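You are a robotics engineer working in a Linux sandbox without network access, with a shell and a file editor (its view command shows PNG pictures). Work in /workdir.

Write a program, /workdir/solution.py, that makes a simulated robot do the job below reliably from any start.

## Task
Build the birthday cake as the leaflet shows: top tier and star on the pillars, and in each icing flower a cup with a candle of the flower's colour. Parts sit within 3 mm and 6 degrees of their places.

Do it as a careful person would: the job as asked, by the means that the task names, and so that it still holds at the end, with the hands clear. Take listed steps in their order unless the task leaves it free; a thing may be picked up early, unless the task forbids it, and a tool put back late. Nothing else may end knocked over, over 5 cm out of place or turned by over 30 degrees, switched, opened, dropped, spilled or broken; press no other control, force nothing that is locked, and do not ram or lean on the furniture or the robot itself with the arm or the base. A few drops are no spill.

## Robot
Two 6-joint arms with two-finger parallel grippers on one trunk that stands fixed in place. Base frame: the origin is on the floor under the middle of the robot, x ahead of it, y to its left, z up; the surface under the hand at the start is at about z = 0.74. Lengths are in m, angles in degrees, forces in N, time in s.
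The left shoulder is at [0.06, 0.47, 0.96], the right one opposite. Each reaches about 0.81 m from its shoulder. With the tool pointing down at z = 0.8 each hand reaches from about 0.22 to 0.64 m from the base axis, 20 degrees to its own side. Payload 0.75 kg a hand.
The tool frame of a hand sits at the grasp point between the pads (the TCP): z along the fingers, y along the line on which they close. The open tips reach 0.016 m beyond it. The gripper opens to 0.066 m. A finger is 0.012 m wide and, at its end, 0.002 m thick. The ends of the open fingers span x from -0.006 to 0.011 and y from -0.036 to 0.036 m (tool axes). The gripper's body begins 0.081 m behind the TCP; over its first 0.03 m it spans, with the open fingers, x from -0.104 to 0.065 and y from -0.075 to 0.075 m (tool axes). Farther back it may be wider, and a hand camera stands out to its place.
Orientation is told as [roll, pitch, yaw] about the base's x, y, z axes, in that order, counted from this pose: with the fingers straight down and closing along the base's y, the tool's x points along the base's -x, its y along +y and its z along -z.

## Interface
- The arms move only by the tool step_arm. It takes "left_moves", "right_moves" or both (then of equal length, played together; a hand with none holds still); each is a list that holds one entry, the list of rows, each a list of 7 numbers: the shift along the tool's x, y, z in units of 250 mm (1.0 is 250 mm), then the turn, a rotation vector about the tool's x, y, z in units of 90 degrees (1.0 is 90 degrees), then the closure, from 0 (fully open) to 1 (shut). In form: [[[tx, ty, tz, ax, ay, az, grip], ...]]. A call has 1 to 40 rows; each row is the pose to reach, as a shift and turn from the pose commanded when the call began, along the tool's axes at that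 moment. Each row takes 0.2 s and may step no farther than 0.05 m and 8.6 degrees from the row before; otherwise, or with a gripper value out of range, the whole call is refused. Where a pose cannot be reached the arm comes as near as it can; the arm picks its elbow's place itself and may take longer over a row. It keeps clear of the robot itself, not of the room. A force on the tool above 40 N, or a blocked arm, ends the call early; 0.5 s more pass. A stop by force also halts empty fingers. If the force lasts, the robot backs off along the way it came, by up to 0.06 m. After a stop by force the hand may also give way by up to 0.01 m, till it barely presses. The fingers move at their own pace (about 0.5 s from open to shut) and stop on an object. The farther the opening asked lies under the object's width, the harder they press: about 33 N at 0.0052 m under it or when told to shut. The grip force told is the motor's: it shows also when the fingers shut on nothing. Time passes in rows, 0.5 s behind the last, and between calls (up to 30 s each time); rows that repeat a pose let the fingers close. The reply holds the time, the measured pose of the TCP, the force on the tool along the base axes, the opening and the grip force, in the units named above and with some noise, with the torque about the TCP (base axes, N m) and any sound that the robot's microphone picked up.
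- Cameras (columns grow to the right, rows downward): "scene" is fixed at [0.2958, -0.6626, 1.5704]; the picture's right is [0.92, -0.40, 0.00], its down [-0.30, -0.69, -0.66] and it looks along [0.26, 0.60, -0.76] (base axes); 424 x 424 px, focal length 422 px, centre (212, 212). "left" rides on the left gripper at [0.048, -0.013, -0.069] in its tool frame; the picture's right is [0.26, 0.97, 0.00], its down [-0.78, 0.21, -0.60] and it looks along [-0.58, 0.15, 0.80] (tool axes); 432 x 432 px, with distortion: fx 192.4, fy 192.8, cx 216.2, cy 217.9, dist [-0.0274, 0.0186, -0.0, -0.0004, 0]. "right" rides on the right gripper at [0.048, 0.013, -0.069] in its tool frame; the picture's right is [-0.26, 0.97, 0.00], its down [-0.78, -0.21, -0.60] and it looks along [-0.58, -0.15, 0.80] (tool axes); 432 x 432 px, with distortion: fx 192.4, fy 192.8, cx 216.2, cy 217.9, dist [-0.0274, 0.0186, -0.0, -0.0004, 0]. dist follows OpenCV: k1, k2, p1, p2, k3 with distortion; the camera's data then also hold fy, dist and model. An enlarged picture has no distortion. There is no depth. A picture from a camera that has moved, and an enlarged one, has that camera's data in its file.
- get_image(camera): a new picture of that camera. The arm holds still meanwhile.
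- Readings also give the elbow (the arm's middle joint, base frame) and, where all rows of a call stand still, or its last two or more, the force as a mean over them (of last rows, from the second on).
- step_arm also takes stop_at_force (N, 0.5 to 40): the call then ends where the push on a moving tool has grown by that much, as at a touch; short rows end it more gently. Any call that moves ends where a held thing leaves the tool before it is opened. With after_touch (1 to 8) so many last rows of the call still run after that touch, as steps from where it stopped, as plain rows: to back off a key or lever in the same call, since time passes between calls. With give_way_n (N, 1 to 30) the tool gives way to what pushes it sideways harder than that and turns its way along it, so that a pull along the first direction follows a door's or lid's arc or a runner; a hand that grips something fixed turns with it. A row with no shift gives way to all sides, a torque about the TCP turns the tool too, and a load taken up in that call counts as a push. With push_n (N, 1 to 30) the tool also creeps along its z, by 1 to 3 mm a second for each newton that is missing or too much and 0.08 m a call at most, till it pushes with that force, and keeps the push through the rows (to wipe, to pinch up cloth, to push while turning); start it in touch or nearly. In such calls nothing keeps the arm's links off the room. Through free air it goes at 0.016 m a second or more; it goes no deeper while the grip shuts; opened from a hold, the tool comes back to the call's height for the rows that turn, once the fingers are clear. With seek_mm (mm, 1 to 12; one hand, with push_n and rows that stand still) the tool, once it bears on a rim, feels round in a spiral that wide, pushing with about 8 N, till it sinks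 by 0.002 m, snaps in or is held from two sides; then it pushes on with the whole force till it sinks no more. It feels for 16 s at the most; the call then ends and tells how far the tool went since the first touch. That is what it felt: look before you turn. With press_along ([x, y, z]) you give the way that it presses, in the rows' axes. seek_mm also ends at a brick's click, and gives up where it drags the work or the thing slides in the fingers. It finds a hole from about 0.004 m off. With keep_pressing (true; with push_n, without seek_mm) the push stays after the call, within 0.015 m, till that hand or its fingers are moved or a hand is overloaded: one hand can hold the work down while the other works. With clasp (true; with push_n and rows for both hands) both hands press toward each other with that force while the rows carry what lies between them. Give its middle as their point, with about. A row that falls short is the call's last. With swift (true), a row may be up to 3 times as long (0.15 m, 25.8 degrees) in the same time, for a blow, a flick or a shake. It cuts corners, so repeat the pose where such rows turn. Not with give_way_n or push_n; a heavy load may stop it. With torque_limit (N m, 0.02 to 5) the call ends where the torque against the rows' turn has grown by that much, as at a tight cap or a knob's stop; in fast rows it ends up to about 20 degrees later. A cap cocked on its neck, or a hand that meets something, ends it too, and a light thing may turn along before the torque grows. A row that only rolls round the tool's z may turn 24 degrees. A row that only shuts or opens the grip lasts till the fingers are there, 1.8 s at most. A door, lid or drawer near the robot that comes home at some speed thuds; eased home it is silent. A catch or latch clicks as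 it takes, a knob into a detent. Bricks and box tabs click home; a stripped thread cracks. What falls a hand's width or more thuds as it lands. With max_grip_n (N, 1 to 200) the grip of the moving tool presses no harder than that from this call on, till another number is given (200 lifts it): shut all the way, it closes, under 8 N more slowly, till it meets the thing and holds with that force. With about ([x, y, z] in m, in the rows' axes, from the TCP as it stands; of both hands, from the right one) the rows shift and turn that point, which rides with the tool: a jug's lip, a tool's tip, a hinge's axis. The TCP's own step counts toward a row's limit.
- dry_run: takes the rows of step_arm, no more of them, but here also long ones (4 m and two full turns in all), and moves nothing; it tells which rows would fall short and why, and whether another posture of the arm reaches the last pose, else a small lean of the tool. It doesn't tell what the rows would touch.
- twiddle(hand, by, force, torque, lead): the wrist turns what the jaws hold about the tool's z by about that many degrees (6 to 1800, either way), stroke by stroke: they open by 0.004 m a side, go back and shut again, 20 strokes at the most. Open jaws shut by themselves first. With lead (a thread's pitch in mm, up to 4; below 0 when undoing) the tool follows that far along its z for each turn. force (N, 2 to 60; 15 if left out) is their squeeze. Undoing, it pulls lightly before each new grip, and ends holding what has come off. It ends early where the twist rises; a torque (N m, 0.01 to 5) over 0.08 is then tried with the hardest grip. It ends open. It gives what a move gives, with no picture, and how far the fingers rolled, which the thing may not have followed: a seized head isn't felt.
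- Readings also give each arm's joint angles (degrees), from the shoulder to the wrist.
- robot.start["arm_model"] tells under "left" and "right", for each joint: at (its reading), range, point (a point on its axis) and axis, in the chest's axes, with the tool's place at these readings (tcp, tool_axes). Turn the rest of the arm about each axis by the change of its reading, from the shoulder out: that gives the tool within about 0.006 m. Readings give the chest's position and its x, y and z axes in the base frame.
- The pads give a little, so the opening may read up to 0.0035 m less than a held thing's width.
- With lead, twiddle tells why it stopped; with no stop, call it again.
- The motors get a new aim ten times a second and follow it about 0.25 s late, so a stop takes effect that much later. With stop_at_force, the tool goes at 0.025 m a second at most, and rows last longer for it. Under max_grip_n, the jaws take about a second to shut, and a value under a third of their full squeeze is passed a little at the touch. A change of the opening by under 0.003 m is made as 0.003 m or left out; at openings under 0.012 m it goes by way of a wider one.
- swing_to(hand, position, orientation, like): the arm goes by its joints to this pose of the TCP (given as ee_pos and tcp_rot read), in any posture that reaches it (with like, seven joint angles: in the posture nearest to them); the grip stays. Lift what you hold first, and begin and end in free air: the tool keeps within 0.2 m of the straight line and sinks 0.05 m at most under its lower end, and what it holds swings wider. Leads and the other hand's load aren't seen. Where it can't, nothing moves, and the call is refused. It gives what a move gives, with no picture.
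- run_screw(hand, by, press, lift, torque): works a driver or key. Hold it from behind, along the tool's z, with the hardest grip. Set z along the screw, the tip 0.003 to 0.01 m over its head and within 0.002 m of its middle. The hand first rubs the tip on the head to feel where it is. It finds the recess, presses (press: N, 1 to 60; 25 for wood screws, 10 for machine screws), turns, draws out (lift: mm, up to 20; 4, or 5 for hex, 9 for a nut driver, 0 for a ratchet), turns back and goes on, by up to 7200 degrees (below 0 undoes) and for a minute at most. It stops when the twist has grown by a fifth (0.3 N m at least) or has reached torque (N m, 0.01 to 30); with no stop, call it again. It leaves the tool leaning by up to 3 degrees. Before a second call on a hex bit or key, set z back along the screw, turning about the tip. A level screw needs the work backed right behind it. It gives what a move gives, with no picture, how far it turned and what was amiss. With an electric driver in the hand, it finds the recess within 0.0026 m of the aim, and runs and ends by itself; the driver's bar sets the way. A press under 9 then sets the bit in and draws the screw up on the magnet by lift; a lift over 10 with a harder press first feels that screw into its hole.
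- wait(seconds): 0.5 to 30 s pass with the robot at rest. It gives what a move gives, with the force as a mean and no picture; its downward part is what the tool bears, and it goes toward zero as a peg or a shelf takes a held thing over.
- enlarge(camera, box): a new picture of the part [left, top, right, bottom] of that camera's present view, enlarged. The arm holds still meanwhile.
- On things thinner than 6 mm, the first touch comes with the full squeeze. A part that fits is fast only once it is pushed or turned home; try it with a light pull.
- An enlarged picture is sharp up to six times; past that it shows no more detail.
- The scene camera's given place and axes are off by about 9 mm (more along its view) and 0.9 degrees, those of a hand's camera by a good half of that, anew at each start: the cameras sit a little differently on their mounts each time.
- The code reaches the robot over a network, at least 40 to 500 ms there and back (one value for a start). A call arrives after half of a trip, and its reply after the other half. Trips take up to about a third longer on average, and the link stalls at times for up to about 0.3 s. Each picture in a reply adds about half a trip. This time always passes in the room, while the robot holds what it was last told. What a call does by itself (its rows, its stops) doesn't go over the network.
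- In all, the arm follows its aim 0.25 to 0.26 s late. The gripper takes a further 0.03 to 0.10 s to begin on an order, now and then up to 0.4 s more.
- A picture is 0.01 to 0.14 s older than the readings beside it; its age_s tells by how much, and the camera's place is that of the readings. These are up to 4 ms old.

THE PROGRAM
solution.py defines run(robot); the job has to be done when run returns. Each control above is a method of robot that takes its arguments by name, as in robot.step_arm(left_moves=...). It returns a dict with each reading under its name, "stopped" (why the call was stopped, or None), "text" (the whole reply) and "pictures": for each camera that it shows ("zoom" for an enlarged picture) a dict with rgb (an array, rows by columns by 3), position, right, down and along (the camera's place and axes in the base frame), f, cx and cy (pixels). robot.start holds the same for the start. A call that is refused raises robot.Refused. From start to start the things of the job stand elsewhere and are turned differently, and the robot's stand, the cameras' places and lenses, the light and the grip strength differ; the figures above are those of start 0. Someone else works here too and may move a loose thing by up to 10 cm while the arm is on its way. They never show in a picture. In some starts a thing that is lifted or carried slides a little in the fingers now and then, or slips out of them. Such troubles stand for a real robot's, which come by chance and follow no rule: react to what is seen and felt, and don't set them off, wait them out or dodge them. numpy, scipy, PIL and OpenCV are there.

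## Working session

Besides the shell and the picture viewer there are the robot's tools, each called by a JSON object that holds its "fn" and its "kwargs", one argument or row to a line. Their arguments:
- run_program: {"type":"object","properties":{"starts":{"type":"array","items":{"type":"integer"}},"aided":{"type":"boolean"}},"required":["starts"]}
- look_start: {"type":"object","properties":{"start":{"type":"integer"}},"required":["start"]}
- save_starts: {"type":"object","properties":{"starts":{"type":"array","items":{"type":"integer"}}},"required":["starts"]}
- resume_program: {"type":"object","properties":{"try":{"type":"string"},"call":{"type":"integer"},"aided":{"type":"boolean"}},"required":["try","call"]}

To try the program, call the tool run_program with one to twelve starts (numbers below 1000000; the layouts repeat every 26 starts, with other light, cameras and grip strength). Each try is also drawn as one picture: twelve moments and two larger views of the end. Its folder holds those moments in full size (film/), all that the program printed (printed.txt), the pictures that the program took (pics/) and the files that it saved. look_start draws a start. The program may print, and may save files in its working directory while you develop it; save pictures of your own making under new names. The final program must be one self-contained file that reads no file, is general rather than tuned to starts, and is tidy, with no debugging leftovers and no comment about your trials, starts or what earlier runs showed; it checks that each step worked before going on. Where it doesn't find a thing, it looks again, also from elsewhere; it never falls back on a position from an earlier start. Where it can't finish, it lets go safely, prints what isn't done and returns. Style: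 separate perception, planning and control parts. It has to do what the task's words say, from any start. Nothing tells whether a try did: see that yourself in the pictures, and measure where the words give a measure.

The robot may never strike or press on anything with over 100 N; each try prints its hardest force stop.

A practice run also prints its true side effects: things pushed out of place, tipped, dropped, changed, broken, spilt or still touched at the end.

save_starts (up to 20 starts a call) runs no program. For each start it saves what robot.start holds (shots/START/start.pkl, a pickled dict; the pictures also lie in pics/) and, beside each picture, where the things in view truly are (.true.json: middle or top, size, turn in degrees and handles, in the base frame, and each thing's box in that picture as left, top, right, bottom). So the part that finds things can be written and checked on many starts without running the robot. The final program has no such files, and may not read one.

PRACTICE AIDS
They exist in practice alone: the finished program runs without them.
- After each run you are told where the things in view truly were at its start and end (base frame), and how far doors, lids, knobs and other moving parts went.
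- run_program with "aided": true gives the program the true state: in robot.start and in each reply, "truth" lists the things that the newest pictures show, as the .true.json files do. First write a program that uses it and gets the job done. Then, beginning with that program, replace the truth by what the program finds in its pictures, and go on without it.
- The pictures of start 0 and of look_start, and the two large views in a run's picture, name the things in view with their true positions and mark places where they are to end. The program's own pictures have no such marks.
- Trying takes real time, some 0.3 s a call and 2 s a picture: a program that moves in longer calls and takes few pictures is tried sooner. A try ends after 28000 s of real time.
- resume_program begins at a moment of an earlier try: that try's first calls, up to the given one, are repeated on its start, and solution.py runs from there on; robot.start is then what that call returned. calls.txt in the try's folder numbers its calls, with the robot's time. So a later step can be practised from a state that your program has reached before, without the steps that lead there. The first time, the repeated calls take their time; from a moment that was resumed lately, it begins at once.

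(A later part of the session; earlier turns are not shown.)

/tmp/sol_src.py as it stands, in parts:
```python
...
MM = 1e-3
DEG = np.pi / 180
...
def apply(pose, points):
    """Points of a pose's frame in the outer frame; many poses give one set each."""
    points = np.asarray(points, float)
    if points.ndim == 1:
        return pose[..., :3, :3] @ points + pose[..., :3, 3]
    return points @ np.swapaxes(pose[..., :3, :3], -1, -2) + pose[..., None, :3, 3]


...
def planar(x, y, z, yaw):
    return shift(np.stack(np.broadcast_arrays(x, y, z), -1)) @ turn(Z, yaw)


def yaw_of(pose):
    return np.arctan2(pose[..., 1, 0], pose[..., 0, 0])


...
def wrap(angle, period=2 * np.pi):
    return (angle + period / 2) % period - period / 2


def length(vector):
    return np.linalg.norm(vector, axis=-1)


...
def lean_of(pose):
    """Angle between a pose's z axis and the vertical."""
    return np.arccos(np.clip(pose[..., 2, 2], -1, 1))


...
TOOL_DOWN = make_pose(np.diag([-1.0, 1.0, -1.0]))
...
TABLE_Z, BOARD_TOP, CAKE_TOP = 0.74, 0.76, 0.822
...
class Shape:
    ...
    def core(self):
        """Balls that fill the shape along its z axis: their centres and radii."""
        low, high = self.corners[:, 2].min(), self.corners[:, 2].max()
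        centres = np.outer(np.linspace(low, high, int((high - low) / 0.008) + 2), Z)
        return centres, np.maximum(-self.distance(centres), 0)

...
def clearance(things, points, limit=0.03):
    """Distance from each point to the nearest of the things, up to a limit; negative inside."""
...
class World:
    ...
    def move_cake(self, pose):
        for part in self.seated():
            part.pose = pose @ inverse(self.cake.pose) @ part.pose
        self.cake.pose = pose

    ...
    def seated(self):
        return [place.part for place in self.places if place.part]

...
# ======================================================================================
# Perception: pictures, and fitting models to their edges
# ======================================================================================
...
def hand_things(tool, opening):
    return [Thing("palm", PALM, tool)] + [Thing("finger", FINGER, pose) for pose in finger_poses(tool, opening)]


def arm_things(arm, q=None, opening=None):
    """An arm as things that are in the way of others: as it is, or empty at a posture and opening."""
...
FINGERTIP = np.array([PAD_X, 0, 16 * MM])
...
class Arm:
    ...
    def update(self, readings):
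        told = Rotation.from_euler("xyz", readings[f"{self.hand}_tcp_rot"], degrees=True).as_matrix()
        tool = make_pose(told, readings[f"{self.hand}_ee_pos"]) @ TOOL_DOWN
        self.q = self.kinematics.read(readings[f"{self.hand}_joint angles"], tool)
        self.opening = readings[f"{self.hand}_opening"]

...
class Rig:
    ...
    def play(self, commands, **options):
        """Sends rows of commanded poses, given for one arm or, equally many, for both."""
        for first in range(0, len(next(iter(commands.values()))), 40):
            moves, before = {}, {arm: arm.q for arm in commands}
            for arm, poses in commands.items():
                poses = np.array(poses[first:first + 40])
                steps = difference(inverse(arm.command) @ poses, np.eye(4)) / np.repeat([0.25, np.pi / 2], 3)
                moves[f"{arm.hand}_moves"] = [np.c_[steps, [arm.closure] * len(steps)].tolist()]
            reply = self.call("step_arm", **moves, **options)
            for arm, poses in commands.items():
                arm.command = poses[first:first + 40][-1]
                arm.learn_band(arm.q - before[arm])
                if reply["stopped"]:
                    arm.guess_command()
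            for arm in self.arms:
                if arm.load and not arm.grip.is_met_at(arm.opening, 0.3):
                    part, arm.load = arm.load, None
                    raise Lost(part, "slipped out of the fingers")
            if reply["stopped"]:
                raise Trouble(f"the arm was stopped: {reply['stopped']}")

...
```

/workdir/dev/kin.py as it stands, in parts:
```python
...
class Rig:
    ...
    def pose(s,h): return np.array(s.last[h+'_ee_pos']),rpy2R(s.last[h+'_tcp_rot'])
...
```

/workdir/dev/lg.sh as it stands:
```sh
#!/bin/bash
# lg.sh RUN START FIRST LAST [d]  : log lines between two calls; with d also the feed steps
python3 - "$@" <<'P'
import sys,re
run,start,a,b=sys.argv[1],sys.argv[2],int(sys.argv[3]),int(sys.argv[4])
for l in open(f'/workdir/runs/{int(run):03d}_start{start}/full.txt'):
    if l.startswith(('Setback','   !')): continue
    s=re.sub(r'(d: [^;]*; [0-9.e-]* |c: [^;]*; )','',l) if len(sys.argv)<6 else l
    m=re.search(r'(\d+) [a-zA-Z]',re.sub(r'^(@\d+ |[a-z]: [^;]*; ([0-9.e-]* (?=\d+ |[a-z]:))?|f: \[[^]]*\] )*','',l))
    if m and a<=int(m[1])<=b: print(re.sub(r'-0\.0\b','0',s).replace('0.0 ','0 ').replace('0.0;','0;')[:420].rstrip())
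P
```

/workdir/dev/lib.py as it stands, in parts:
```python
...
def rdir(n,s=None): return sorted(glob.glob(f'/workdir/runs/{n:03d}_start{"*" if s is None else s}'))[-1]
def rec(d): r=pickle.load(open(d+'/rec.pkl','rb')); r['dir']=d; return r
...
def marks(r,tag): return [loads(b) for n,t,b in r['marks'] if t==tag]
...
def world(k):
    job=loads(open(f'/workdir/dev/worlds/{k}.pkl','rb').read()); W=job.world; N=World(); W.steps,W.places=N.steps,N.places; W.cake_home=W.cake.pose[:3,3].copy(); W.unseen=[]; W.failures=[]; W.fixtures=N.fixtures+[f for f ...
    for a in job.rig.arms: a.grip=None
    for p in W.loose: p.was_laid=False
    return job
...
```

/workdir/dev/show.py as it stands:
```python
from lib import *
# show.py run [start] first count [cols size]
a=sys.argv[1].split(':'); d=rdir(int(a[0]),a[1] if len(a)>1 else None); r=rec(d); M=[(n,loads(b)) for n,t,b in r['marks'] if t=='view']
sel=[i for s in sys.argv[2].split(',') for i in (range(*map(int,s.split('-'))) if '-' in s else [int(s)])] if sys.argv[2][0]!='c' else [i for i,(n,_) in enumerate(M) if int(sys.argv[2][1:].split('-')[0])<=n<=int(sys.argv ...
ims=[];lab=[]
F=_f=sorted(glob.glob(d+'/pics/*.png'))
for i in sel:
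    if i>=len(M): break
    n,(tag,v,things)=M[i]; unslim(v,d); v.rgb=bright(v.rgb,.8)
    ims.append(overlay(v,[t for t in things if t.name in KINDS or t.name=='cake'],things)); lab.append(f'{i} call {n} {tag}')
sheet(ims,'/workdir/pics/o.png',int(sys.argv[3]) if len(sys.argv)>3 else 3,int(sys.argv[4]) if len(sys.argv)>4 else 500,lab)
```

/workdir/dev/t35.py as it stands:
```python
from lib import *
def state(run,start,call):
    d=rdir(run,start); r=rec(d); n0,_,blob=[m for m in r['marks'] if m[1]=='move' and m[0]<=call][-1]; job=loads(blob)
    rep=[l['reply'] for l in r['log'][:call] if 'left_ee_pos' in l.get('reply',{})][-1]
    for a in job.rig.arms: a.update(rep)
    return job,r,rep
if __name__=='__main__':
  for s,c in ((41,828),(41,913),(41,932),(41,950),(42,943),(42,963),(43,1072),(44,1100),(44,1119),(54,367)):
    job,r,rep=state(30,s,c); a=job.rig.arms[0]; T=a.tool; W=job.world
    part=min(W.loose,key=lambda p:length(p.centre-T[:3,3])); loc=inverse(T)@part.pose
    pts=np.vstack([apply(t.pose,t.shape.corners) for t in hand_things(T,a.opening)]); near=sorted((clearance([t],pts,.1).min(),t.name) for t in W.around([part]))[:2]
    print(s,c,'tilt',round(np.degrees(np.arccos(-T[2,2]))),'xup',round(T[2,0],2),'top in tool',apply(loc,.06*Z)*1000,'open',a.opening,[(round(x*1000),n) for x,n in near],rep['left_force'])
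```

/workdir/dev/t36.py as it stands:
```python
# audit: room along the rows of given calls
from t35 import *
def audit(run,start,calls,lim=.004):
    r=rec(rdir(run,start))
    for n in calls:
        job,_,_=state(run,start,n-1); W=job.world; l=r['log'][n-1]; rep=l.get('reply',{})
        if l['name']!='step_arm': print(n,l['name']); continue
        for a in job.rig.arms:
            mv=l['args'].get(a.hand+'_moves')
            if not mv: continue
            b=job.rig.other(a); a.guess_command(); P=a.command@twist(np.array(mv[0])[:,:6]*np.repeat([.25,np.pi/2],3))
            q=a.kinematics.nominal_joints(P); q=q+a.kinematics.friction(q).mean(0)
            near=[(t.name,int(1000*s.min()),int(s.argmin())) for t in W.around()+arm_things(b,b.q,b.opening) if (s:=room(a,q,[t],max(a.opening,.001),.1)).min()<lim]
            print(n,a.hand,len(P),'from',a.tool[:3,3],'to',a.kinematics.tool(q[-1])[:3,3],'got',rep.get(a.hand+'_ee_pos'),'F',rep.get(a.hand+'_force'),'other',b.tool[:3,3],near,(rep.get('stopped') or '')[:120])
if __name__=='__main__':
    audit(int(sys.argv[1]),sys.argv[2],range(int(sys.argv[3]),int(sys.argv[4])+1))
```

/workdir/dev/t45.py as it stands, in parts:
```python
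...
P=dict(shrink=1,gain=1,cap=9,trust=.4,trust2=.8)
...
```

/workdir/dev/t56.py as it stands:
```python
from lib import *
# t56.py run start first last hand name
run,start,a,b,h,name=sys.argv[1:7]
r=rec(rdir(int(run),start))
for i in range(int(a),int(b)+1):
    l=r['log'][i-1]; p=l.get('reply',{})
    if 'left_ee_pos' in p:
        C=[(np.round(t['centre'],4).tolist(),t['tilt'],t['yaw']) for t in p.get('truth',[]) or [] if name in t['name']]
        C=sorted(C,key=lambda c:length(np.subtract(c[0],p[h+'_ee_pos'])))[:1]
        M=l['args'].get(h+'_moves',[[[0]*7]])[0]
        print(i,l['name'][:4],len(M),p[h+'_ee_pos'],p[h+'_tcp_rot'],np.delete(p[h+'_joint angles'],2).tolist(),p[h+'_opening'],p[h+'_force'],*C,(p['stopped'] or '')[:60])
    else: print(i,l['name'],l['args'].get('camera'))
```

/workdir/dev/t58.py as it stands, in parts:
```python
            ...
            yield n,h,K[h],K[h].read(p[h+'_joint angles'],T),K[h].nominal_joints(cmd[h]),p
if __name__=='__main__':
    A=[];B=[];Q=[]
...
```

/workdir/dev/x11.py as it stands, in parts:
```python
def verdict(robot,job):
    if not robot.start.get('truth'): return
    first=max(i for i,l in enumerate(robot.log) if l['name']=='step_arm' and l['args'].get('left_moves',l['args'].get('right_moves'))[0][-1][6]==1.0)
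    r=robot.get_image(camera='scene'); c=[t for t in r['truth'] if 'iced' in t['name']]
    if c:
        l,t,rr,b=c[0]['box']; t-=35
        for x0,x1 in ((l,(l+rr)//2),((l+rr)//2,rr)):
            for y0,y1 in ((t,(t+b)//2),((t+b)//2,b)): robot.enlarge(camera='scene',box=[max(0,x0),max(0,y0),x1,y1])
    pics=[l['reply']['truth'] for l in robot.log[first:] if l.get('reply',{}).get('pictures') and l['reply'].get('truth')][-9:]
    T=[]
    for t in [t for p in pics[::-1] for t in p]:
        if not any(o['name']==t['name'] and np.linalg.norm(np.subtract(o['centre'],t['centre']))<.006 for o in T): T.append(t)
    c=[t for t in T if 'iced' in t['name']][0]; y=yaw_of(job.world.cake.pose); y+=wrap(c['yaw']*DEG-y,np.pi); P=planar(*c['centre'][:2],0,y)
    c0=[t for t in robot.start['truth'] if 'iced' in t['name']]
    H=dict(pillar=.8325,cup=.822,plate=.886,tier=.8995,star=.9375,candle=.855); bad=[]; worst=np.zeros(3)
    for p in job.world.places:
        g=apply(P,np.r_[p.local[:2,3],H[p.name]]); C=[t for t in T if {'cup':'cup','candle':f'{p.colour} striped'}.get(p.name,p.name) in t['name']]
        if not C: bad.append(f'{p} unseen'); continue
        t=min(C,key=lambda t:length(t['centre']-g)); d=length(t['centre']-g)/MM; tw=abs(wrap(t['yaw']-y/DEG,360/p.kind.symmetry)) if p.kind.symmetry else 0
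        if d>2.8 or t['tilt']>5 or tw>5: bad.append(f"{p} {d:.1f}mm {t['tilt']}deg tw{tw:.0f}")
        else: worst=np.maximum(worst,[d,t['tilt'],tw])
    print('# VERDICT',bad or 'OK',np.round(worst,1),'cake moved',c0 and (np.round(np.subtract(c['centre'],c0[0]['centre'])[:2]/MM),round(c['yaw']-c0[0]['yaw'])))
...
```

```bash
cd /workdir/dev; cat > verdict.py <<'P'
from lib import *
def verdict(d):
    r=rec(d)
    if not r['start'].get('truth'): return
    log=r['log']; last=max(i for i,l in enumerate(log) if l['name']=='step_arm' and l['args'].get('left_moves',l['args'].get('right_moves'))[0][-1][6]==1.0)
    pics=[l['reply']['truth'] for l in log[last:] if l.get('reply',{}).get('pictures') and l['reply'].get('truth')]; T=[]
    for t in [t for p in pics[::-1] for t in p]:
        if not any(o['name']==t['name'] and np.linalg.norm(np.subtract(o['centre'],t['centre']))<.008 for o in T): T.append(t)
    job=marks(r,'move')[-1]; c=[t for t in T if 'iced' in t['name']][0]; y=yaw_of(job.world.cake.pose); y+=wrap(c['yaw']*DEG-y,np.pi); P=planar(*c['centre'][:2],0,y)
    c0=[t for l in [r['start']]+[l.get('reply',{}) for l in log[:60]] for t in l.get('truth',[]) or [] if 'iced' in t['name']]
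    H=dict(pillar=.8325,cup=.8215,plate=.886,tier=.8995,star=.9375,candle=.855); out={}
    for p in job.world.places:
        g=apply(P,np.r_[p.local[:2,3],H[p.name]]); C=[t for t in T if {'cup':'cup','candle':f'{p.colour} striped'}.get(p.name,p.name) in t['name'] and 'board' not in t['name']]
        t=min(C,key=lambda t:length(t['centre']-g),default=None)
        if t is None or length(t['centre']-g)>.015: out.setdefault(p.name,[]).append('?'); continue
        e=(t['centre']-g)/MM; tw=f"/{wrap(t['yaw']-y/DEG,360/p.kind.symmetry):.0f}" if p.kind.symmetry else ''
        out.setdefault(p.name,[]).append(f"{length(e[:2]):.1f}{'' if abs(e[2])<1.1 else f'z{e[2]:.1f}'}/{t['tilt']}{tw}")
    print(d.split('start')[1],' '.join(f"{k[:3]} {' '.join(v)};" for k,v in out.items()),'cake',np.round(np.subtract(c['centre'],c0[0]['centre'])[:2]/MM),round(c['yaw']-c0[0]['yaw']))
if __name__=='__main__':
    for d in sorted(glob.glob(f'/workdir/runs/{int(sys.argv[1]):03d}_*')):
        try: verdict(d)
        except Exception as e: print(d,repr(e))
P
python3 verdict.py 33; python3 verdict.py 30; for s in 46 47 48 51 59 61 70 71 79 83; do grep -a -A14 'TRANSFER.*star' ../runs/033_start$s/full.txt | grep -a -o '\(aligned\|in -\?[0-9.]*\|sits\) [^c:]*$' | head -3 | tr '\n' ' '; echo; done
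```

```text
46 pil 0.7/0 0.7/0 0.7/0 0.7/0; cup 0.2/0 0.2/0 1.4/0 ? 0.2/0 0.0/0; pla 1.4/0/0; tie 1.0/0; sta 2.2/4/0; can 0.2/0 0.2/0 1.2/0 0.2/0 1.4/0 ?; cake [-3. -4.] 29
47 pil 1.0/0 0.8/0 0.4/0 0.7/0; cup 0.4/0 0.9/0 ? 0.9/0 0.3/0 0.4/0; pla 1.4/0/-1; tie 1.4/0; sta 1.0/3/-1; can 1.3/0 0.9/0 0.9/0 ? ? 0.4/0; cake [0. 1.] 0
48 pil 0.4/0 0.4/0 1.2/0 0.6/0; cup 0.5/0 0.3/0 0.8/0 ? 0.8/0 1.0/0; pla 1.0/0/0; tie 1.4/0; sta 2.2/4/7; can 0.5/0 1.2/0 0.3/0 0.8/0 ? 1.0/0; cake [ 3. -2.] 2
49 pil 1.0z-12.5/0 0.4z-12.5/0 1.1z-12.5/0 0.6z-12.5/0; cup ? ? ? ? ? ?; pla ?; tie ?; sta ?; can ? ? ? ? ? ?; cake [ 22. -54.] -3
50 pil 0.6z-9.5/1 0.6z-9.5/1 0.9z-9.5/0 0.5z-9.5/0; cup 0.3z-11.5/0 0.9z-11.5/0 ? ? ? 0.3z-11.5/0; pla 1.4z-9.0/0/0; tie 1.0z-9.5/0; sta 3.2z-9.5/5/3; can 0.3z-11.0/0 ? 14.5/10 ? ? ?; cake [-32.  23.] -7
51 pil 0.5/0 1.2/0 0.5/0 0.5/0; cup 1.0/0 0.5/0 ? 1.4/0 0.5/0 ?; pla 0.0/0/0; tie 1.0/0; sta 1.4/4/-1; can 1.0/0 1.4/0 0.5/0 ? 1.0/0 ?; cake [1. 0.] 0
59 pil 0.4/0 0.9/0 1.0/0 0.7/0; cup 0.7/0 ? ? 1.5/0 1.5/0 1.1/0; pla 1.0/0/0; tie 2.0/0; sta 1.4/3/7; can 0.7/0 1.5/0 ? 1.8/7 2.1/4 ?; cake [4. 9.] 4
61 pil 0.1/0 0.9/0 0.9/0 1.1/0; cup 0.5/0 0.6/0 ? 0.5/0 0.4/0 ?; pla 0.0/0/0; tie 0.0/0; sta 1.4/4/-2; can 1.1/0 1.1/0 ? 3.0/7 0.8/0 ?; cake [-9. -3.] -349
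70 pil 0.6/0 1.1/0 0.4/0 1.2/0; cup 1.0/0 0.4/0 0.6/0 0.2/0 ? ?; pla 1.0/0/0; tie 1.0/0; sta 1.0/4/-1; can 1.0/0 0.2/0 1.1/0 ? ? 1.1/0; cake [-4. -3.] -9
71 pil 1.4/0 0.9/0 0.6/0 1.2/0; cup 1.2/0 ? 0.8/0 0.3/0 ? 1.1/0; pla 2.0/0/0; tie 2.0/0; sta 2.0/0/-1; can 0.8/0 0.8/0 ? 0.5/0 ? 1.1/0; cake [ 0. -1.] 1
79 pil 0.3/0 1.2/0 0.3/0 0.3/0; cup ? 1.0/0 1.2/0 ? 1.4/0 0.3/0; pla 1.0/0/0; tie 1.0/0; sta 1.0/4/0; can 1.0/0 1.0/0 1.0/0 ? 1.2/0 ?; cake [-15.  -1.] 2
83 pil 0.7/0 0.7/0 0.7/0 0.4/0; cup 0.9/0 0.8/0 0.8/0 ? 0.8/0 ?; pla 0.0/0/1; tie 1.4/0; sta 2.2/4/1; can 0.2/0 0.9/0 0.8/0 ? 0.8/0 ?; cake [ 2. -1.] -7
aligned 1.2 0.9 -0.3 / -0.1 0.1 -0.5; in -0.44 0.9 0.7 -0.4 / 0.3 -0.1 -0.3; sits 0.4 0.3 0.6; 0.51 0.18 
aligned 0.4 2.7 0.5 / 0.5 0.0 -0.0; in -0.73 -0.5 -0.6 -0.7 / 1.2 -0.7 -0.4; sits -0.3 -0.4 -0.2; 1.71 -0.30 
aligned -0.3 -0.8 -3.3 / 0.1 -0.3 0.1; in -0.56 -0.5 -0.1 -0.6 / 1.4 -1.4 0.4; sits 0.2 -0.3 -0.1; 4.04 0.40 
aligned -0.0 -0.2 -2.9 / -0.1 -0.0 -0.2; in -0.42 -0.1 0.4 -0.4 / 0.6 -0.8 -0.6; sits -0.5 -0.6 0.4; 2.18 -0.48 
aligned 0.9 -0.5 -1.7 / -0.7 0.1 0.5; in -0.59 0.0 0.1 -0.6 / 1.0 -1.0 1.4; sits -0.2 -0.4 -0.2; 4.11 1.51 
aligned -0.5 -1.1 -3.8 / -0.6 0.1 -0.2; in 0.23 -0.3 0.9 0.2 / 1.1 -1.8 0.3; sits -0.3 -0.0 1.1; 3.51 0.18 
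aligned -0.4 -0.6 -0.7 / -0.1 0.2 -0.1; in -0.98 -0.1 0.9 -1.0 / -0.0 0.0 -0.1; sits 0.3 -0.3 -0.3; 3.98 -0.26 
aligned 0.2 -0.7 -1.6 / 0.1 -0.1 0.5; in -0.0638 0.7 0.7 -0.1 / 0.0 -0.5 0.5; sits -0.0 0.1 0.0; 0.11 -0.32 
aligned 0.6 -1.0 -0.4 / -0.3 -0.0 -0.1; in -0.67 0.7 0.7 -0.7 / 0.7 -0.7 -0.3; sits 0.4 0.3 0.1; 0.23 -0.08388 
aligned 0.1 0.4 -1.3 / -0.2 0.0 0.1; in -0.42 0.4 -0.2 -0.4 / -0.2 0.3 -0.1; sits -0.0 0.3 0.1; 0.14 0.17 
```

```bash
cd /workdir/dev; cat > t60.py <<'P'
from lib import *
run,start,name=sys.argv[1:4]
r=rec(rdir(int(run),start)); last={}; out=[]
for i,l in enumerate(r['log'],1):
    for t in l.get('reply',{}).get('truth',[]) or []:
        if name in t['name'] and t['centre'][2]>.84 and (name=='star' or t['tilt']>0):
            k=(t['tilt'],round(t['yaw']) if name=='star' else 0)
            if last.get(t['name'])!=k: out.append(f"{i}:{t['name'][:4]}{k}z{t['centre'][2]:.3f}"); last[t['name']]=k
print(start,' '.join(out[-30:]))
P
python3 t60.py 33 48 star; python3 t60.py 33 59 star;  python3 t60.py 33 59 striped;  python3 t60.py 33 61 striped; grep -a 'PUSH\|TRANSFER.*\(star\|candle\)' ../runs/033_start48/full.txt | cut -c1-50 | tail -9 | tr '\n' ' '; echo;  ./lg.sh 33 59 1020 1320 | grep -a 'TRANS\|PUSH\|sits\|SETB\|inspect \| in ' | cut -c1-120;
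```

```text
48 929:gold(1, 101)z0.999 934:gold(0, 101)z0.965 943:gold(1, 101)z0.950 946:gold(2, 101)z0.938 948:gold(4, 102)z0.938 949:gold(3, 102)z0.938 984:gold(4, 102)z0.937 1209:gold(4, 101)z0.938 1211:gold(4, 102)z0.938 1215:gold(4, 101)z0.938 1218:gold(4, 100)z0.938 1225:gold(3, 103)z0.938 1241:gold(4, 103)z0.938 1242:gold(4, 102)z0.938 1243:gold(4, 103)z0.938 1245:gold(4, 104)z0.938 1246:gold(5, 104)z0.938 1249:gold(4, 104)z0.938 1250:gold(5, 104)z0.938 1252:gold(4, 104)z0.938
59 924:gold(1, -141)z0.990 925:gold(1, -142)z0.973 929:gold(1, -141)z0.965 933:gold(0, -141)z0.961 934:gold(1, -141)z0.959 936:gold(0, -141)z0.957 938:gold(1, -141)z0.955 939:gold(1, -140)z0.951 944:gold(4, -140)z0.938 1238:gold(4, -141)z0.938 1246:gold(5, -141)z0.938 1248:gold(5, -140)z0.938 1249:gold(4, -140)z0.938 1269:gold(4, -138)z0.938 1272:gold(4, -137)z0.938 1273:gold(4, -136)z0.938 1276:gold(4, -134)z0.938 1280:gold(3, -133)z0.938
59 962:pink(72, 0)z0.905 963:pink(1, 0)z0.985 1079:blue(1, 0)z0.884 1098:blue(2, 0)z0.851 1118:yell(76, 0)z0.906 1130:yell(1, 0)z0.867 1269:blue(1, 0)z0.855 1276:blue(2, 0)z0.855 1280:blue(7, 0)z0.855 1280:yell(4, 0)z0.855
61 1232:pink(79, 0)z0.886 1233:pink(1, 0)z1.006 1249:pink(2, 0)z0.860 1251:pink(3, 0)z0.855 1253:pink(2, 0)z0.855 1274:pink(1, 0)z0.885 1346:blue(1, 0)z0.997 1347:blue(13, 0)z1.052 1348:blue(1, 0)z1.062 1390:yell(1, 0)z0.988 1501:blue(6, 0)z0.855 1523:blue(7, 0)z0.855
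@916 916 TRANSFER right star 579.7 -376.7 773.8; s @951 951 TRANSFER left candle 532.3 361.8 775.2; p @988 988 TRANSFER left candle 597.1 231.4 775.3; p @1030 1030 TRANSFER left candle 532.1 296.8 775.2; @1068 1068 TRANSFER left candle 597.2 296.7 774.9; @1114 1114 TRANSFER left candle 531.4 231.8 775.4; @1148 1148 TRANSFER left candle 597.3 361.7 775.1; @1194 1194 PUSH right 84.6 30.8 0.0; @1229 1229 PUSH right 28.2 10.3 0.0; 
1020 sits 0.2 0.2 -0.4; 0.16 0
@1020 1020 TRANSFER left candle 587.7 247.3 775.1; blue candle 402.9 43.6 825.3; 0.17 0
1059 in -0.99 -0.7 -0.1 -1.0 / -1.1 -2.5 0.2;
1063 sits -0.2 -0.3 -0.5; 0.09278 0
@1063 1063 TRANSFER left candle 652.8 247.3 774.7; blue candle 421.7 -87.1 825.2; 1.30 1
1098 in -3.23 0.5 0.1 -3.2 / -1.5 -1.1 -0.7;
1102 sits -0.1 -0.3 -0.3; 0.04497 0
@1102 1102 TRANSFER left candle 587.5 182.4 775.0; yellow candle 351.2 2.3 825.3; 0.17 0
1133 in -0.83 0 -0.1 -0.8 / 0.4 -0.2 0;
1137 sits 0 -0.4 -0.1; 0.16 0
@1137 1137 TRANSFER left candle 653.2 312.2 774.8; yellow candle 474.1 -45.8 825.1; 1.37 1
1180 in 8.59 0.8 -0.9 8.6 / -0.9 -2.1 0;
1181 SETBACK the yellow candle did not go in
@1181 1181 TRANSFER left candle 475.2 -45.8 888.4; yellow candle 473.7 -46.2 825.3; 1.70 1
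1217 in 0.26 0.2 -1.1 0.3 / -1.0 -3.0 -0.2;
1221 sits 0.1 -0.4 -0.4; 0.27 0
@1221 1221 PUSH right 88.6 -15.6 0;
@1254 1254 PUSH right 78.8 -13.9 0;
1300 inspect pillar [0.75/186] -0.5 -0.7 -0.1; 0.35
1300 inspect pillar [0.71/386] -0.7 0 -0.3; 1.61
1300 inspect pillar [0.72/378] -0.3 0.5 -0.6; 0.21
1300 inspect pillar [0.78/376] -0.3 -0.3 0.2; 0.15
1300 inspect cup [0.91/269] -0.1 0 -0.2; 1.24
1300 inspect cup [0.81/126] 0.1 1.1 -2.1; 1.41
1300 inspect cup [0.56/297] -2.7 -1.5 0.4; 6.39
1300 inspect cup [0.93/267] 0.1 0.6 -0.8; 0.08537
1300 inspect cup [0.22/66] 1.0 3.2 0.2; 1.94
1300 inspect cup [0.80/128] -0.1 -0.6 -0.7; 0.61
1300 inspect plate [0.89/784] -1.0 -0.6 -0.1; 0.11
1300 inspect tier [0.87/742] -3.0 -0.9 0; 0.21
1300 inspect star [0.77/837] -2.0 -0.7 0.3; 3.29
1300 inspect pink candle [0.90/397] -0.2 5.5 0.2; 6.15
1300 inspect pink candle [0.84/339] 3.2 -2.7 -2.4; 8.91
1300 inspect blue candle [0.82/179] 0.8 1.1 -0.3; 1.20
1300 inspect blue candle [0.50/336] -6.4 0.8 2.1; 6.68
1300 inspect yellow candle [0.53/517] -6.2 -4.3 -0.3; 12.28
1300 inspect yellow candle [0.92/317] -0.3 0.7 -0.1; 0.37
```

```bash
cd /workdir/dev; ./lg.sh 33 61 1270 1570 | grep -a 'TRANS\|PUSH\|sits\|SETB\|inspect .*\(cand\|star\)\| in ' | cut -c1-120; python3 t36.py 33 61 1443 1447 | cut -c1-400
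```

```text
1293 in -1.34 1.1 -0.7 -1.3 / -0.4 0.2 -0.1;
1297 sits 0.5 -0.6 0.1; 0.14 0
@1297 1297 TRANSFER left candle 643.0 247.4 773.8; blue candle 436.3 39.9 823.8; 0.17 0
1328 in -1.56 0.6 0 -1.6 / 0 0.3 -0.1;
1332 sits 0.2 0.6 0.3; 0.30 0
@1332 1332 TRANSFER left candle 707.8 246.1 774.8; blue candle 384.3 -81.5 824.3; 0.19 0
1369 in -0.61 0.1 -0.6 -0.6 / -1.1 -0.3 -0.7;
1373 sits -0.3 0.3 -0.7; 0.41 0
@1373 1373 TRANSFER left candle 640.9 184.7 774.7; yellow candle 370.9 33.6 826.2; 0.19 0
1408 in -0.79 0.7 -0.5 -0.8 / -0.3 -0.2 -0.2;
1412 sits -0.2 -0.2 0.2; 0.0941 0
@1412 1412 TRANSFER left candle 709.1 313.4 772.0; HAND 414.8 -29.5 973.0; 0.57 2
1446 SETBACK the arm was stopped: stopped in row 2 (left hand): the force on the tool passed its limit at 40 N (the read
@1446 1446 TRANSFER right candle 411.4 -0.3 1007.9; yellow candle 449.4 -73.2 825.9; 0.36 1
1468 in -0.71 0.7 0.4 -0.7 / 0.3 0.3 0.4;
1472 sits 0.3 0.2 0.7; 0.26 0
@1472 1472 PUSH right 88.6 -15.6 0;
@1505 1505 PUSH right 90 0 0;
1550 inspect star [0.74/700] -1.0 -2.3 -0.5; 4.11
1550 inspect pink candle [0.90/334] -1.2 1.6 0; 0.45
1550 inspect pink candle [0.83/400] -0.1 0.4 -0.8; 0.71
1550 inspect blue candle [0.72/165] -1.2 0.6 -1.6; 0.46
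1550 inspect blue candle [0.76/234] -3.9 2.8 -0.6; 9.49
1550 inspect yellow candle [0.50/25] -0.3 0.7 0.2; 1.02
1550 inspect yellow candle [0.81/314] -1.4 0.1 -0.1; 0.24
1443 right 2 from [ 0.419 -0.02   1.007] to [ 0.419 -0.02   1.007] got [0.4161, -0.0162, 1.0087] F [-7.4, -7.5, 0.7] other [0.419 0.001 1.027] [('finger', 1, 0), ('finger', 0, 0)] 
1444 left 2 from [0.421 0.002 1.028] to [0.421 0.002 1.028] got [0.4244, 0.015, 1.0452] F [6.6, -3.3, -1.5] other [ 0.419 -0.018  1.007] [('finger', 0, 0), ('finger', 0, 0)] 
1445 left 4 from [0.419 0.002 1.029] to [0.423 0.034 1.047] got [0.4118, 0.027, 1.0505] F [19.3, -32.1, -5.0] other [ 0.422 -0.02   1.008] [] 
1446 left 13 from [0.407 0.014 1.033] to [0.389 0.405 1.138] got [0.413, 0.0385, 1.06] F [-12.5, 16.6, -0.4] other [ 0.41  -0.007  1.012] [] stopped in row 2 (left hand): the force on the tool passed its limit at 40 N (the readings are from after the stop) (han
1447 swing_to
```

```bash
cd /workdir/dev; cat > t61.py <<'P'
from t35 import *
run,start,a,b,h=sys.argv[1:6]
r=rec(rdir(int(run),start)); job,_,_=state(int(run),start,int(a)); W=job.world; arm=job.rig.arms[h=='right']; F=None
for n in range(int(a),int(b)+1):
    p=r['log'][n-1].get('reply',{}); c=[t for t in p.get('truth',[]) or [] if 'iced' in t['name']]
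    if 'left_ee_pos' not in p or not c: continue
    c=c[0]; P=planar(*c['centre'][:2],CAKE_TOP,c['yaw']*DEG)
    if F is None: F=(W.cake.pose[:3,3]-P[:3,3],yaw_of(W.cake.pose)-c['yaw']*DEG)
    W.move_cake(planar(*(P[:3,3]+F[0]),c['yaw']*DEG+F[1])); arm.update(p)
    pts=np.vstack([apply(t.pose,t.shape.corners) for t in hand_things(arm.tool,arm.opening)]); H=arm_things(arm)
    near=sorted((round((clearance(H,apply(t.pose,t.shape.core[0]),.1)-t.shape.core[1]).min()/MM),f'{t.colour} {t.name}') for t in W.seated() if t.name in('candle','star'))[:2]
    tip=apply(arm.tool,FINGERTIP)
    print(n,'tip r,z',round(length((tip-W.cake.pose[:3,3])[:2])/MM),round(tip[2]/MM-740),'tilt',round(lean_of(TOOL_DOWN@arm.tool)/DEG),'cake',c['centre'],c['tilt'],c['yaw'],near,[(t['name'][:4],t['tilt']) for t in p['truth'] if 'striped' in t['name'] and t['tilt']])
P
python3 t61.py 33 59 1255 1290 right; python3 t61.py 33 61 1473 1504 right
```

```text
1255 tip r,z 43 185 tilt 35 cake [0.492, -0.033, 0.781] 0 36.0 [(26, 'pink candle'), (27, 'None star')] []
1256 tip r,z 42 185 tilt 35 cake [0.492, -0.033, 0.781] 0 36.0 [(26, 'None star'), (27, 'pink candle')] []
1257 tip r,z 42 185 tilt 35 cake [0.492, -0.033, 0.781] 0 36.0 [(26, 'None star'), (27, 'pink candle')] []
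1258 tip r,z 87 187 tilt 30 cake [0.492, -0.033, 0.781] 0 36.0 [(46, 'yellow candle'), (48, 'pink candle')] []
1259 tip r,z 125 34 tilt 25 cake [0.492, -0.033, 0.781] 0 36.0 [(30, 'yellow candle'), (53, 'pink candle')] []
1260 tip r,z 116 36 tilt 25 cake [0.492, -0.033, 0.781] 0 36.0 [(22, 'yellow candle'), (49, 'pink candle')] []
1261 tip r,z 116 28 tilt 25 cake [0.492, -0.033, 0.781] 0 36.0 [(20, 'yellow candle'), (47, 'pink candle')] []
1262 tip r,z 117 22 tilt 25 cake [0.492, -0.033, 0.781] 0 36.0 [(21, 'yellow candle'), (48, 'pink candle')] []
1263 tip r,z 118 13 tilt 25 cake [0.492, -0.033, 0.781] 0 36.0 [(22, 'yellow candle'), (48, 'pink candle')] []
1264 tip r,z 116 8 tilt 25 cake [0.492, -0.033, 0.781] 0 36.0 [(20, 'yellow candle'), (47, 'pink candle')] []
1265 tip r,z 116 5 tilt 25 cake [0.492, -0.033, 0.781] 0 36.0 [(20, 'yellow candle'), (47, 'pink candle')] []
1266 tip r,z 106 5 tilt 25 cake [0.492, -0.033, 0.781] 0 36.0 [(11, 'yellow candle'), (40, 'pink candle')] []
1267 tip r,z 105 4 tilt 25 cake [0.492, -0.033, 0.781] 0 36.0 [(8, 'yellow candle'), (42, 'pink candle')] []
1268 tip r,z 104 5 tilt 25 cake [0.497, -0.033, 0.781] 0 35.0 [(7, 'yellow candle'), (41, 'pink candle')] []
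1269 tip r,z 104 6 tilt 25 cake [0.508, -0.036, 0.781] 0 37.0 [(7, 'yellow candle'), (42, 'pink candle')] [('pink', 1), ('blue', 1)]
1270 tip r,z 104 6 tilt 25 cake [0.518, -0.037, 0.781] 0 37.0 [(8, 'yellow candle'), (41, 'pink candle')] []
1271 tip r,z 103 6 tilt 25 cake [0.524, -0.037, 0.781] 0 37.0 [(7, 'yellow candle'), (41, 'pink candle')] []
1272 tip r,z 103 6 tilt 25 cake [0.535, -0.038, 0.781] 0 38.0 [(7, 'yellow candle'), (40, 'pink candle')] [('pink', 1)]
1273 tip r,z 103 5 tilt 25 cake [0.546, -0.04, 0.781] 0 39.0 [(7, 'yellow candle'), (41, 'pink candle')] []
1274 tip r,z 103 4 tilt 25 cake [0.552, -0.041, 0.781] 0 38.0 [(6, 'yellow candle'), (40, 'pink candle')] []
1275 tip r,z 103 4 tilt 25 cake [0.558, -0.041, 0.781] 0 38.0 [(6, 'yellow candle'), (39, 'pink candle')] []
1276 tip r,z 102 4 tilt 25 cake [0.565, -0.042, 0.781] 0 40.0 [(6, 'yellow candle'), (38, 'pink candle')] [('blue', 2)]
1277 tip r,z 102 4 tilt 25 cake [0.566, -0.042, 0.781] 0 40.0 [(5, 'yellow candle'), (38, 'pink candle')] []
1278 tip r,z 110 6 tilt 25 cake [0.566, -0.042, 0.781] 0 40.0 [(13, 'yellow candle'), (45, 'pink candle')] []
1279 tip r,z 110 34 tilt 25 cake [0.566, -0.042, 0.781] 0 40.0 [(14, 'yellow candle'), (44, 'pink candle')] []
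1280 tip r,z 116 35 tilt 25 cake [0.57, -0.042, 0.781] 0 40.0 [(20, 'yellow candle'), (35, 'pink candle')] [('blue', 7), ('yell', 4)]
1281 tip r,z 160 59 tilt 25 cake [0.57, -0.042, 0.781] 0 40.0 [(65, 'yellow candle'), (68, 'pink candle')] [('blue', 7), ('yell', 4)]
1282 tip r,z 101 178 tilt 30 cake [0.57, -0.042, 0.781] 0 40.0 [(45, 'yellow candle'), (46, 'None star')] [('blue', 7), ('yell', 4)]
1283 tip r,z 74 165 tilt 35 cake [0.57, -0.042, 0.781] 0 40.0 [(27, 'yellow candle'), (33, 'pink candle')] [('blue', 7), ('yell', 4)]
1285 tip r,z 136 277 tilt 13 cake [0.57, -0.042, 0.781] 0 40.0 [(82, 'None star'), (97, 'blue candle')] [('blue', 7), ('yell', 4)]
1286 tip r,z 144 212 tilt 50 cake [0.57, -0.042, 0.781] 0 40.0 [(97, 'None star'), (97, 'blue candle')] [('blue', 7), ('yell', 4)]
1288 tip r,z 120 229 tilt 35 cake [0.57, -0.042, 0.781] 0 40.0 [(81, 'None star'), (97, 'blue candle')] [('blue', 7), ('yell', 4)]
1290 tip r,z 120 231 tilt 35 cake [0.57, -0.042, 0.781] 0 40.0 [(81, 'None star'), (97, 'blue candle')] [('blue', 7), ('yell', 4)]
1473 tip r,z 57 148 tilt 78 cake [0.405, -0.017, 0.781] 0 -173.0 [(5, 'yellow candle'), (43, 'pink candle')] []
1474 tip r,z 57 152 tilt 79 cake [0.405, -0.017, 0.781] 0 -173.0 [(0, 'yellow candle'), (49, 'None star')] []
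1475 tip r,z 57 152 tilt 79 cake [0.405, -0.017, 0.781] 0 -173.0 [(0, 'yellow candle'), (49, 'None star')] []
1476 tip r,z 69 314 tilt 79 cake [0.405, -0.017, 0.781] 0 -173.0 [(81, 'None star'), (97, 'blue candle')] []
1477 tip r,z 146 258 tilt 25 cake [0.405, -0.017, 0.781] 0 -173.0 [(97, 'blue candle'), (97, 'blue candle')] []
1478 tip r,z 117 37 tilt 25 cake [0.405, -0.017, 0.781] 0 -173.0 [(25, 'pink candle'), (40, 'yellow candle')] []
1479 tip r,z 118 29 tilt 25 cake [0.405, -0.017, 0.781] 0 -173.0 [(24, 'pink candle'), (39, 'yellow candle')] []
1480 tip r,z 116 23 tilt 25 cake [0.405, -0.017, 0.781] 0 -173.0 [(22, 'pink candle'), (38, 'yellow candle')] []
1481 tip r,z 117 13 tilt 25 cake [0.405, -0.017, 0.781] 0 -173.0 [(23, 'pink candle'), (38, 'yellow candle')] []
1482 tip r,z 117 10 tilt 25 cake [0.405, -0.017, 0.781] 0 -173.0 [(22, 'pink candle'), (37, 'yellow candle')] []
1483 tip r,z 117 8 tilt 25 cake [0.405, -0.017, 0.781] 0 -173.0 [(23, 'pink candle'), (37, 'yellow candle')] []
1484 tip r,z 117 6 tilt 25 cake [0.405, -0.017, 0.781] 0 -173.0 [(23, 'pink candle'), (38, 'yellow candle')] []
1485 tip r,z 108 5 tilt 25 cake [0.405, -0.017, 0.781] 0 -173.0 [(14, 'pink candle'), (30, 'yellow candle')] []
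1486 tip r,z 107 5 tilt 25 cake [0.405, -0.017, 0.781] 0 -173.0 [(13, 'pink candle'), (27, 'yellow candle')] []
1487 tip r,z 106 7 tilt 25 cake [0.412, -0.018, 0.781] 0 -173.0 [(12, 'pink candle'), (26, 'yellow candle')] []
1488 tip r,z 106 7 tilt 25 cake [0.424, -0.021, 0.781] 0 -172.0 [(12, 'pink candle'), (26, 'yellow candle')] [('blue', 1), ('pink', 1)]
1489 tip r,z 105 7 tilt 25 cake [0.435, -0.024, 0.781] 0 -172.0 [(12, 'pink candle'), (25, 'yellow candle')] []
1490 tip r,z 104 7 tilt 25 cake [0.444, -0.026, 0.781] 0 -172.0 [(11, 'pink candle'), (25, 'yellow candle')] []
1491 tip r,z 105 6 tilt 25 cake [0.451, -0.028, 0.781] 0 -173.0 [(11, 'pink candle'), (24, 'yellow candle')] []
1492 tip r,z 104 6 tilt 25 cake [0.462, -0.032, 0.781] 0 -172.0 [(11, 'pink candle'), (22, 'yellow candle')] []
1493 tip r,z 103 6 tilt 25 cake [0.472, -0.034, 0.781] 0 -173.0 [(10, 'pink candle'), (23, 'yellow candle')] []
1494 tip r,z 103 6 tilt 25 cake [0.48, -0.037, 0.781] 0 -173.0 [(10, 'pink candle'), (22, 'yellow candle')] []
1495 tip r,z 103 6 tilt 25 cake [0.483, -0.037, 0.781] 0 -173.0 [(10, 'pink candle'), (22, 'yellow candle')] []
1496 tip r,z 103 6 tilt 24 cake [0.483, -0.037, 0.781] 0 -173.0 [(9, 'pink candle'), (21, 'yellow candle')] []
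1497 tip r,z 102 6 tilt 24 cake [0.486, -0.038, 0.781] 0 -173.0 [(9, 'pink candle'), (21, 'yellow candle')] []
1498 tip r,z 102 6 tilt 24 cake [0.488, -0.039, 0.781] 0 -174.0 [(8, 'pink candle'), (22, 'yellow candle')] []
1499 tip r,z 110 7 tilt 25 cake [0.488, -0.039, 0.781] 0 -174.0 [(16, 'pink candle'), (28, 'yellow candle')] []
1500 tip r,z 111 36 tilt 25 cake [0.488, -0.039, 0.781] 0 -174.0 [(19, 'pink candle'), (30, 'yellow candle')] []
1501 tip r,z 117 40 tilt 25 cake [0.491, -0.04, 0.781] 0 -173.0 [(26, 'pink candle'), (29, 'yellow candle')] [('blue', 6)]
1502 tip r,z 134 40 tilt 25 cake [0.491, -0.04, 0.781] 0 -173.0 [(43, 'pink candle'), (47, 'yellow candle')] [('blue', 6)]
1503 tip r,z 96 186 tilt 36 cake [0.491, -0.04, 0.781] 0 -173.0 [(51, 'pink candle'), (52, 'yellow candle')] [('blue', 6)]
1504 tip r,z 73 162 tilt 35 cake [0.491, -0.04, 0.781] 0 -173.0 [(22, 'yellow candle'), (26, 'pink candle')] [('blue', 6)]
```

```bash
cd /workdir/dev; ./lg.sh 33 61 1412 1447 d | cut -c1-300; python3 t56.py 33 61 1437 1447 left 'yellow str' | cut -c1-240;  python3 t56.py 33 61 1442 1447 right 'yellow str' | cut -c1-240; python3 show.py 33:61 c1425-1446 2 600
```

```text
1412 measure [0.90/281] 1.3 -0.1 1.2 / 0 -0.2 0; [0.86/92] 1.0 0.1 0.9 / 0 0.1 0; [0.83/248] 1.5 0.1 1.2 / 0 0.1 0;
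1412 sits -0.2 -0.2 0.2; 0.0941 0
@1412 1412 TRANSFER left candle 709.1 313.4 772.0; HAND 414.8 -29.5 973.0; 0.57 2
1418 confirm [0.89/100] -1.7 2.5 1.7 / -0.2 0.8 0.1;
d: 0.5 0.4 5.8; 0 d: -1.0 0.1 1.9; 0 d: -1.7 0.6 -2.3; 0 1424 gripped candle -2.4 -0.1 -2.7 / 0 0.1 -0.3; 0.0046
1434 offered [0.80/216] 1.1 3.8 5.3 / -7.7 -0.1 1.0; 0.1 -0.3 -0.2;
1434 meet -0.5 6.5 0.2 / 7.2 -0.3 -0.1; 3.08
d: 0.9 -13.7 8.0; 0 d: 0.1 -6.7 3.6; 0 d: 0 -3.0 1.8; 0 d: 0.1 -1.3 0.8; 0 d: 0.3 0.3 0.5; 0 1443 gripped candle 0.6 2.0 0.8 / 0.2 0.2 -0.2; 0.0071
1446 SETBACK the arm was stopped: stopped in row 2 (left hand): the force on the tool passed its limit at 40 N (the readings are from after the stop) (hand on the other arm); the commanded pose is now the measured one
@1446 1446 TRANSFER right candle 411.4 -0.3 1007.9; yellow candle 449.4 -73.2 825.9; 0.36 1
1437 step 1 [0.4253, 0.014, 1.0432] [-12.1, -59.5, -88.4] [35.5, 29.2, 70.4, 61.5, 65.2, -80.0] 0.0046 [12.2, -7.9, 0.1] ([0.365, 0.035, 0.855], 0, -118.0) 
1438 step 1 [0.4252, 0.014, 1.0434] [-12.1, -59.5, -88.4] [35.5, 29.2, 70.4, 61.5, 65.2, -80.0] 0.0046 [11.6, -7.6, -0.7] ([0.365, 0.035, 0.855], 0, -118.0) 
1439 step 1 [0.4252, 0.014, 1.0436] [-12.0, -59.5, -88.4] [35.5, 29.2, 70.5, 61.5, 65.2, -80.0] 0.0046 [11.7, -7.1, -0.5] ([0.365, 0.035, 0.855], 0, -118.0) 
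1440 step 1 [0.4251, 0.014, 1.0437] [-12.0, -59.5, -88.5] [35.5, 29.2, 70.5, 61.5, 65.2, -80.0] 0.0046 [11.5, -7.0, -0.5] ([0.365, 0.035, 0.855], 0, -118.0) 
1441 step 1 [0.4251, 0.014, 1.0439] [-12.0, -59.5, -88.5] [35.5, 29.1, 70.5, 61.5, 65.2, -80.0] 0.0046 [10.8, -7.1, -0.4] ([0.365, 0.035, 0.855], 0, -118.0) 
1442 step 1 [0.4249, 0.014, 1.0439] [-12.0, -59.5, -88.5] [35.5, 29.1, 70.5, 61.5, 65.2, -80.0] 0.0046 [10.0, -6.8, -1.7] ([0.365, 0.035, 0.855], 0, -118.0) 
1443 step 1 [0.4265, 0.0154, 1.0444] [-11.6, -59.5, -88.6] [35.3, 29.0, 70.6, 61.5, 65.1, -80.2] 0.0043 [10.7, -6.3, -2.1] ([0.365, 0.035, 0.855], 0, -118.0) 
1444 step 2 [0.4244, 0.015, 1.0452] [-11.9, -59.6, -88.8] [35.4, 28.9, 70.7, 61.6, 65.4, -80.3] 0.014 [6.6, -3.3, -1.5] ([0.365, 0.035, 0.855], 0, -118.0) 
1445 step 4 [0.4118, 0.027, 1.0505] [-14.1, -59.2, -89.4] [34.7, 27.0, 72.7, 61.7, 68.7, -80.9] 0.0146 [19.3, -32.1, -5.0] ([0.365, 0.035, 0.855], 0, -118.0) 
1446 step 13 [0.413, 0.0385, 1.06] [-14.1, -58.4, -88.3] [33.8, 25.0, 73.6, 60.5, 69.3, -79.4] 0.0141 [-12.5, 16.6, -0.4] ([0.365, 0.035, 0.855], 0, -118.0) stopped in row 2 (left hand): the force on the tool passed i
1447 swin 1 [0.414, 0.0365, 1.0594] [-14.2, -58.9, -88.3] [33.8, 25.4, 73.4, 61.1, 69.2, -79.8] 0.0143 [-11.5, 13.4, -0.4] ([0.365, 0.035, 0.855], 0, -118.0) 
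1442 step 1 [0.4159, -0.0178, 1.0084] [-9.3, 58.2, -98.7] [37.8, 23.8, 85.3, 64.7, 50.2, 96.2] 0.0134 [-12.3, -10.2, -1.1] ([0.365, 0.035, 0.855], 0, -118.0) 
1443 step 2 [0.4161, -0.0162, 1.0087] [-10.0, 58.4, -99.6] [38.0, 24.0, 85.0, 65.0, 50.1, 96.5] 0.0071 [-7.4, -7.5, 0.7] ([0.365, 0.035, 0.855], 0, -118.0) 
1444 step 1 [0.4193, -0.0178, 1.0092] [-8.5, 58.5, -98.3] [37.7, 24.0, 84.9, 64.8, 49.9, 95.9] 0.0056 [-4.2, -6.3, 0.9] ([0.365, 0.035, 0.855], 0, -118.0) 
1445 step 1 [0.4068, -0.0053, 1.0137] [-10.2, 59.4, -98.6] [39.3, 24.0, 84.6, 66.1, 49.9, 96.0] 0.0057 [-5.0, 8.0, 2.6] ([0.365, 0.035, 0.855], 0, -118.0) 
1446 step 1 [0.4088, -0.0079, 1.0121] [-9.3, 59.0, -97.9] [39.1, 24.1, 84.6, 65.4, 50.0, 96.1] 0.0046 [-0.7, -6.4, -2.0] ([0.365, 0.035, 0.855], 0, -118.0) stopped in row 2 (left hand): the force on the tool passed i
1447 swin 1 [0.4096, -0.0091, 1.0112] [-9.1, 58.8, -97.6] [38.9, 24.1, 84.6, 65.1, 50.0, 96.1] 0.0043 [-1.5, -2.7, -0.1] ([0.365, 0.035, 0.855], 0, -118.0) 
```

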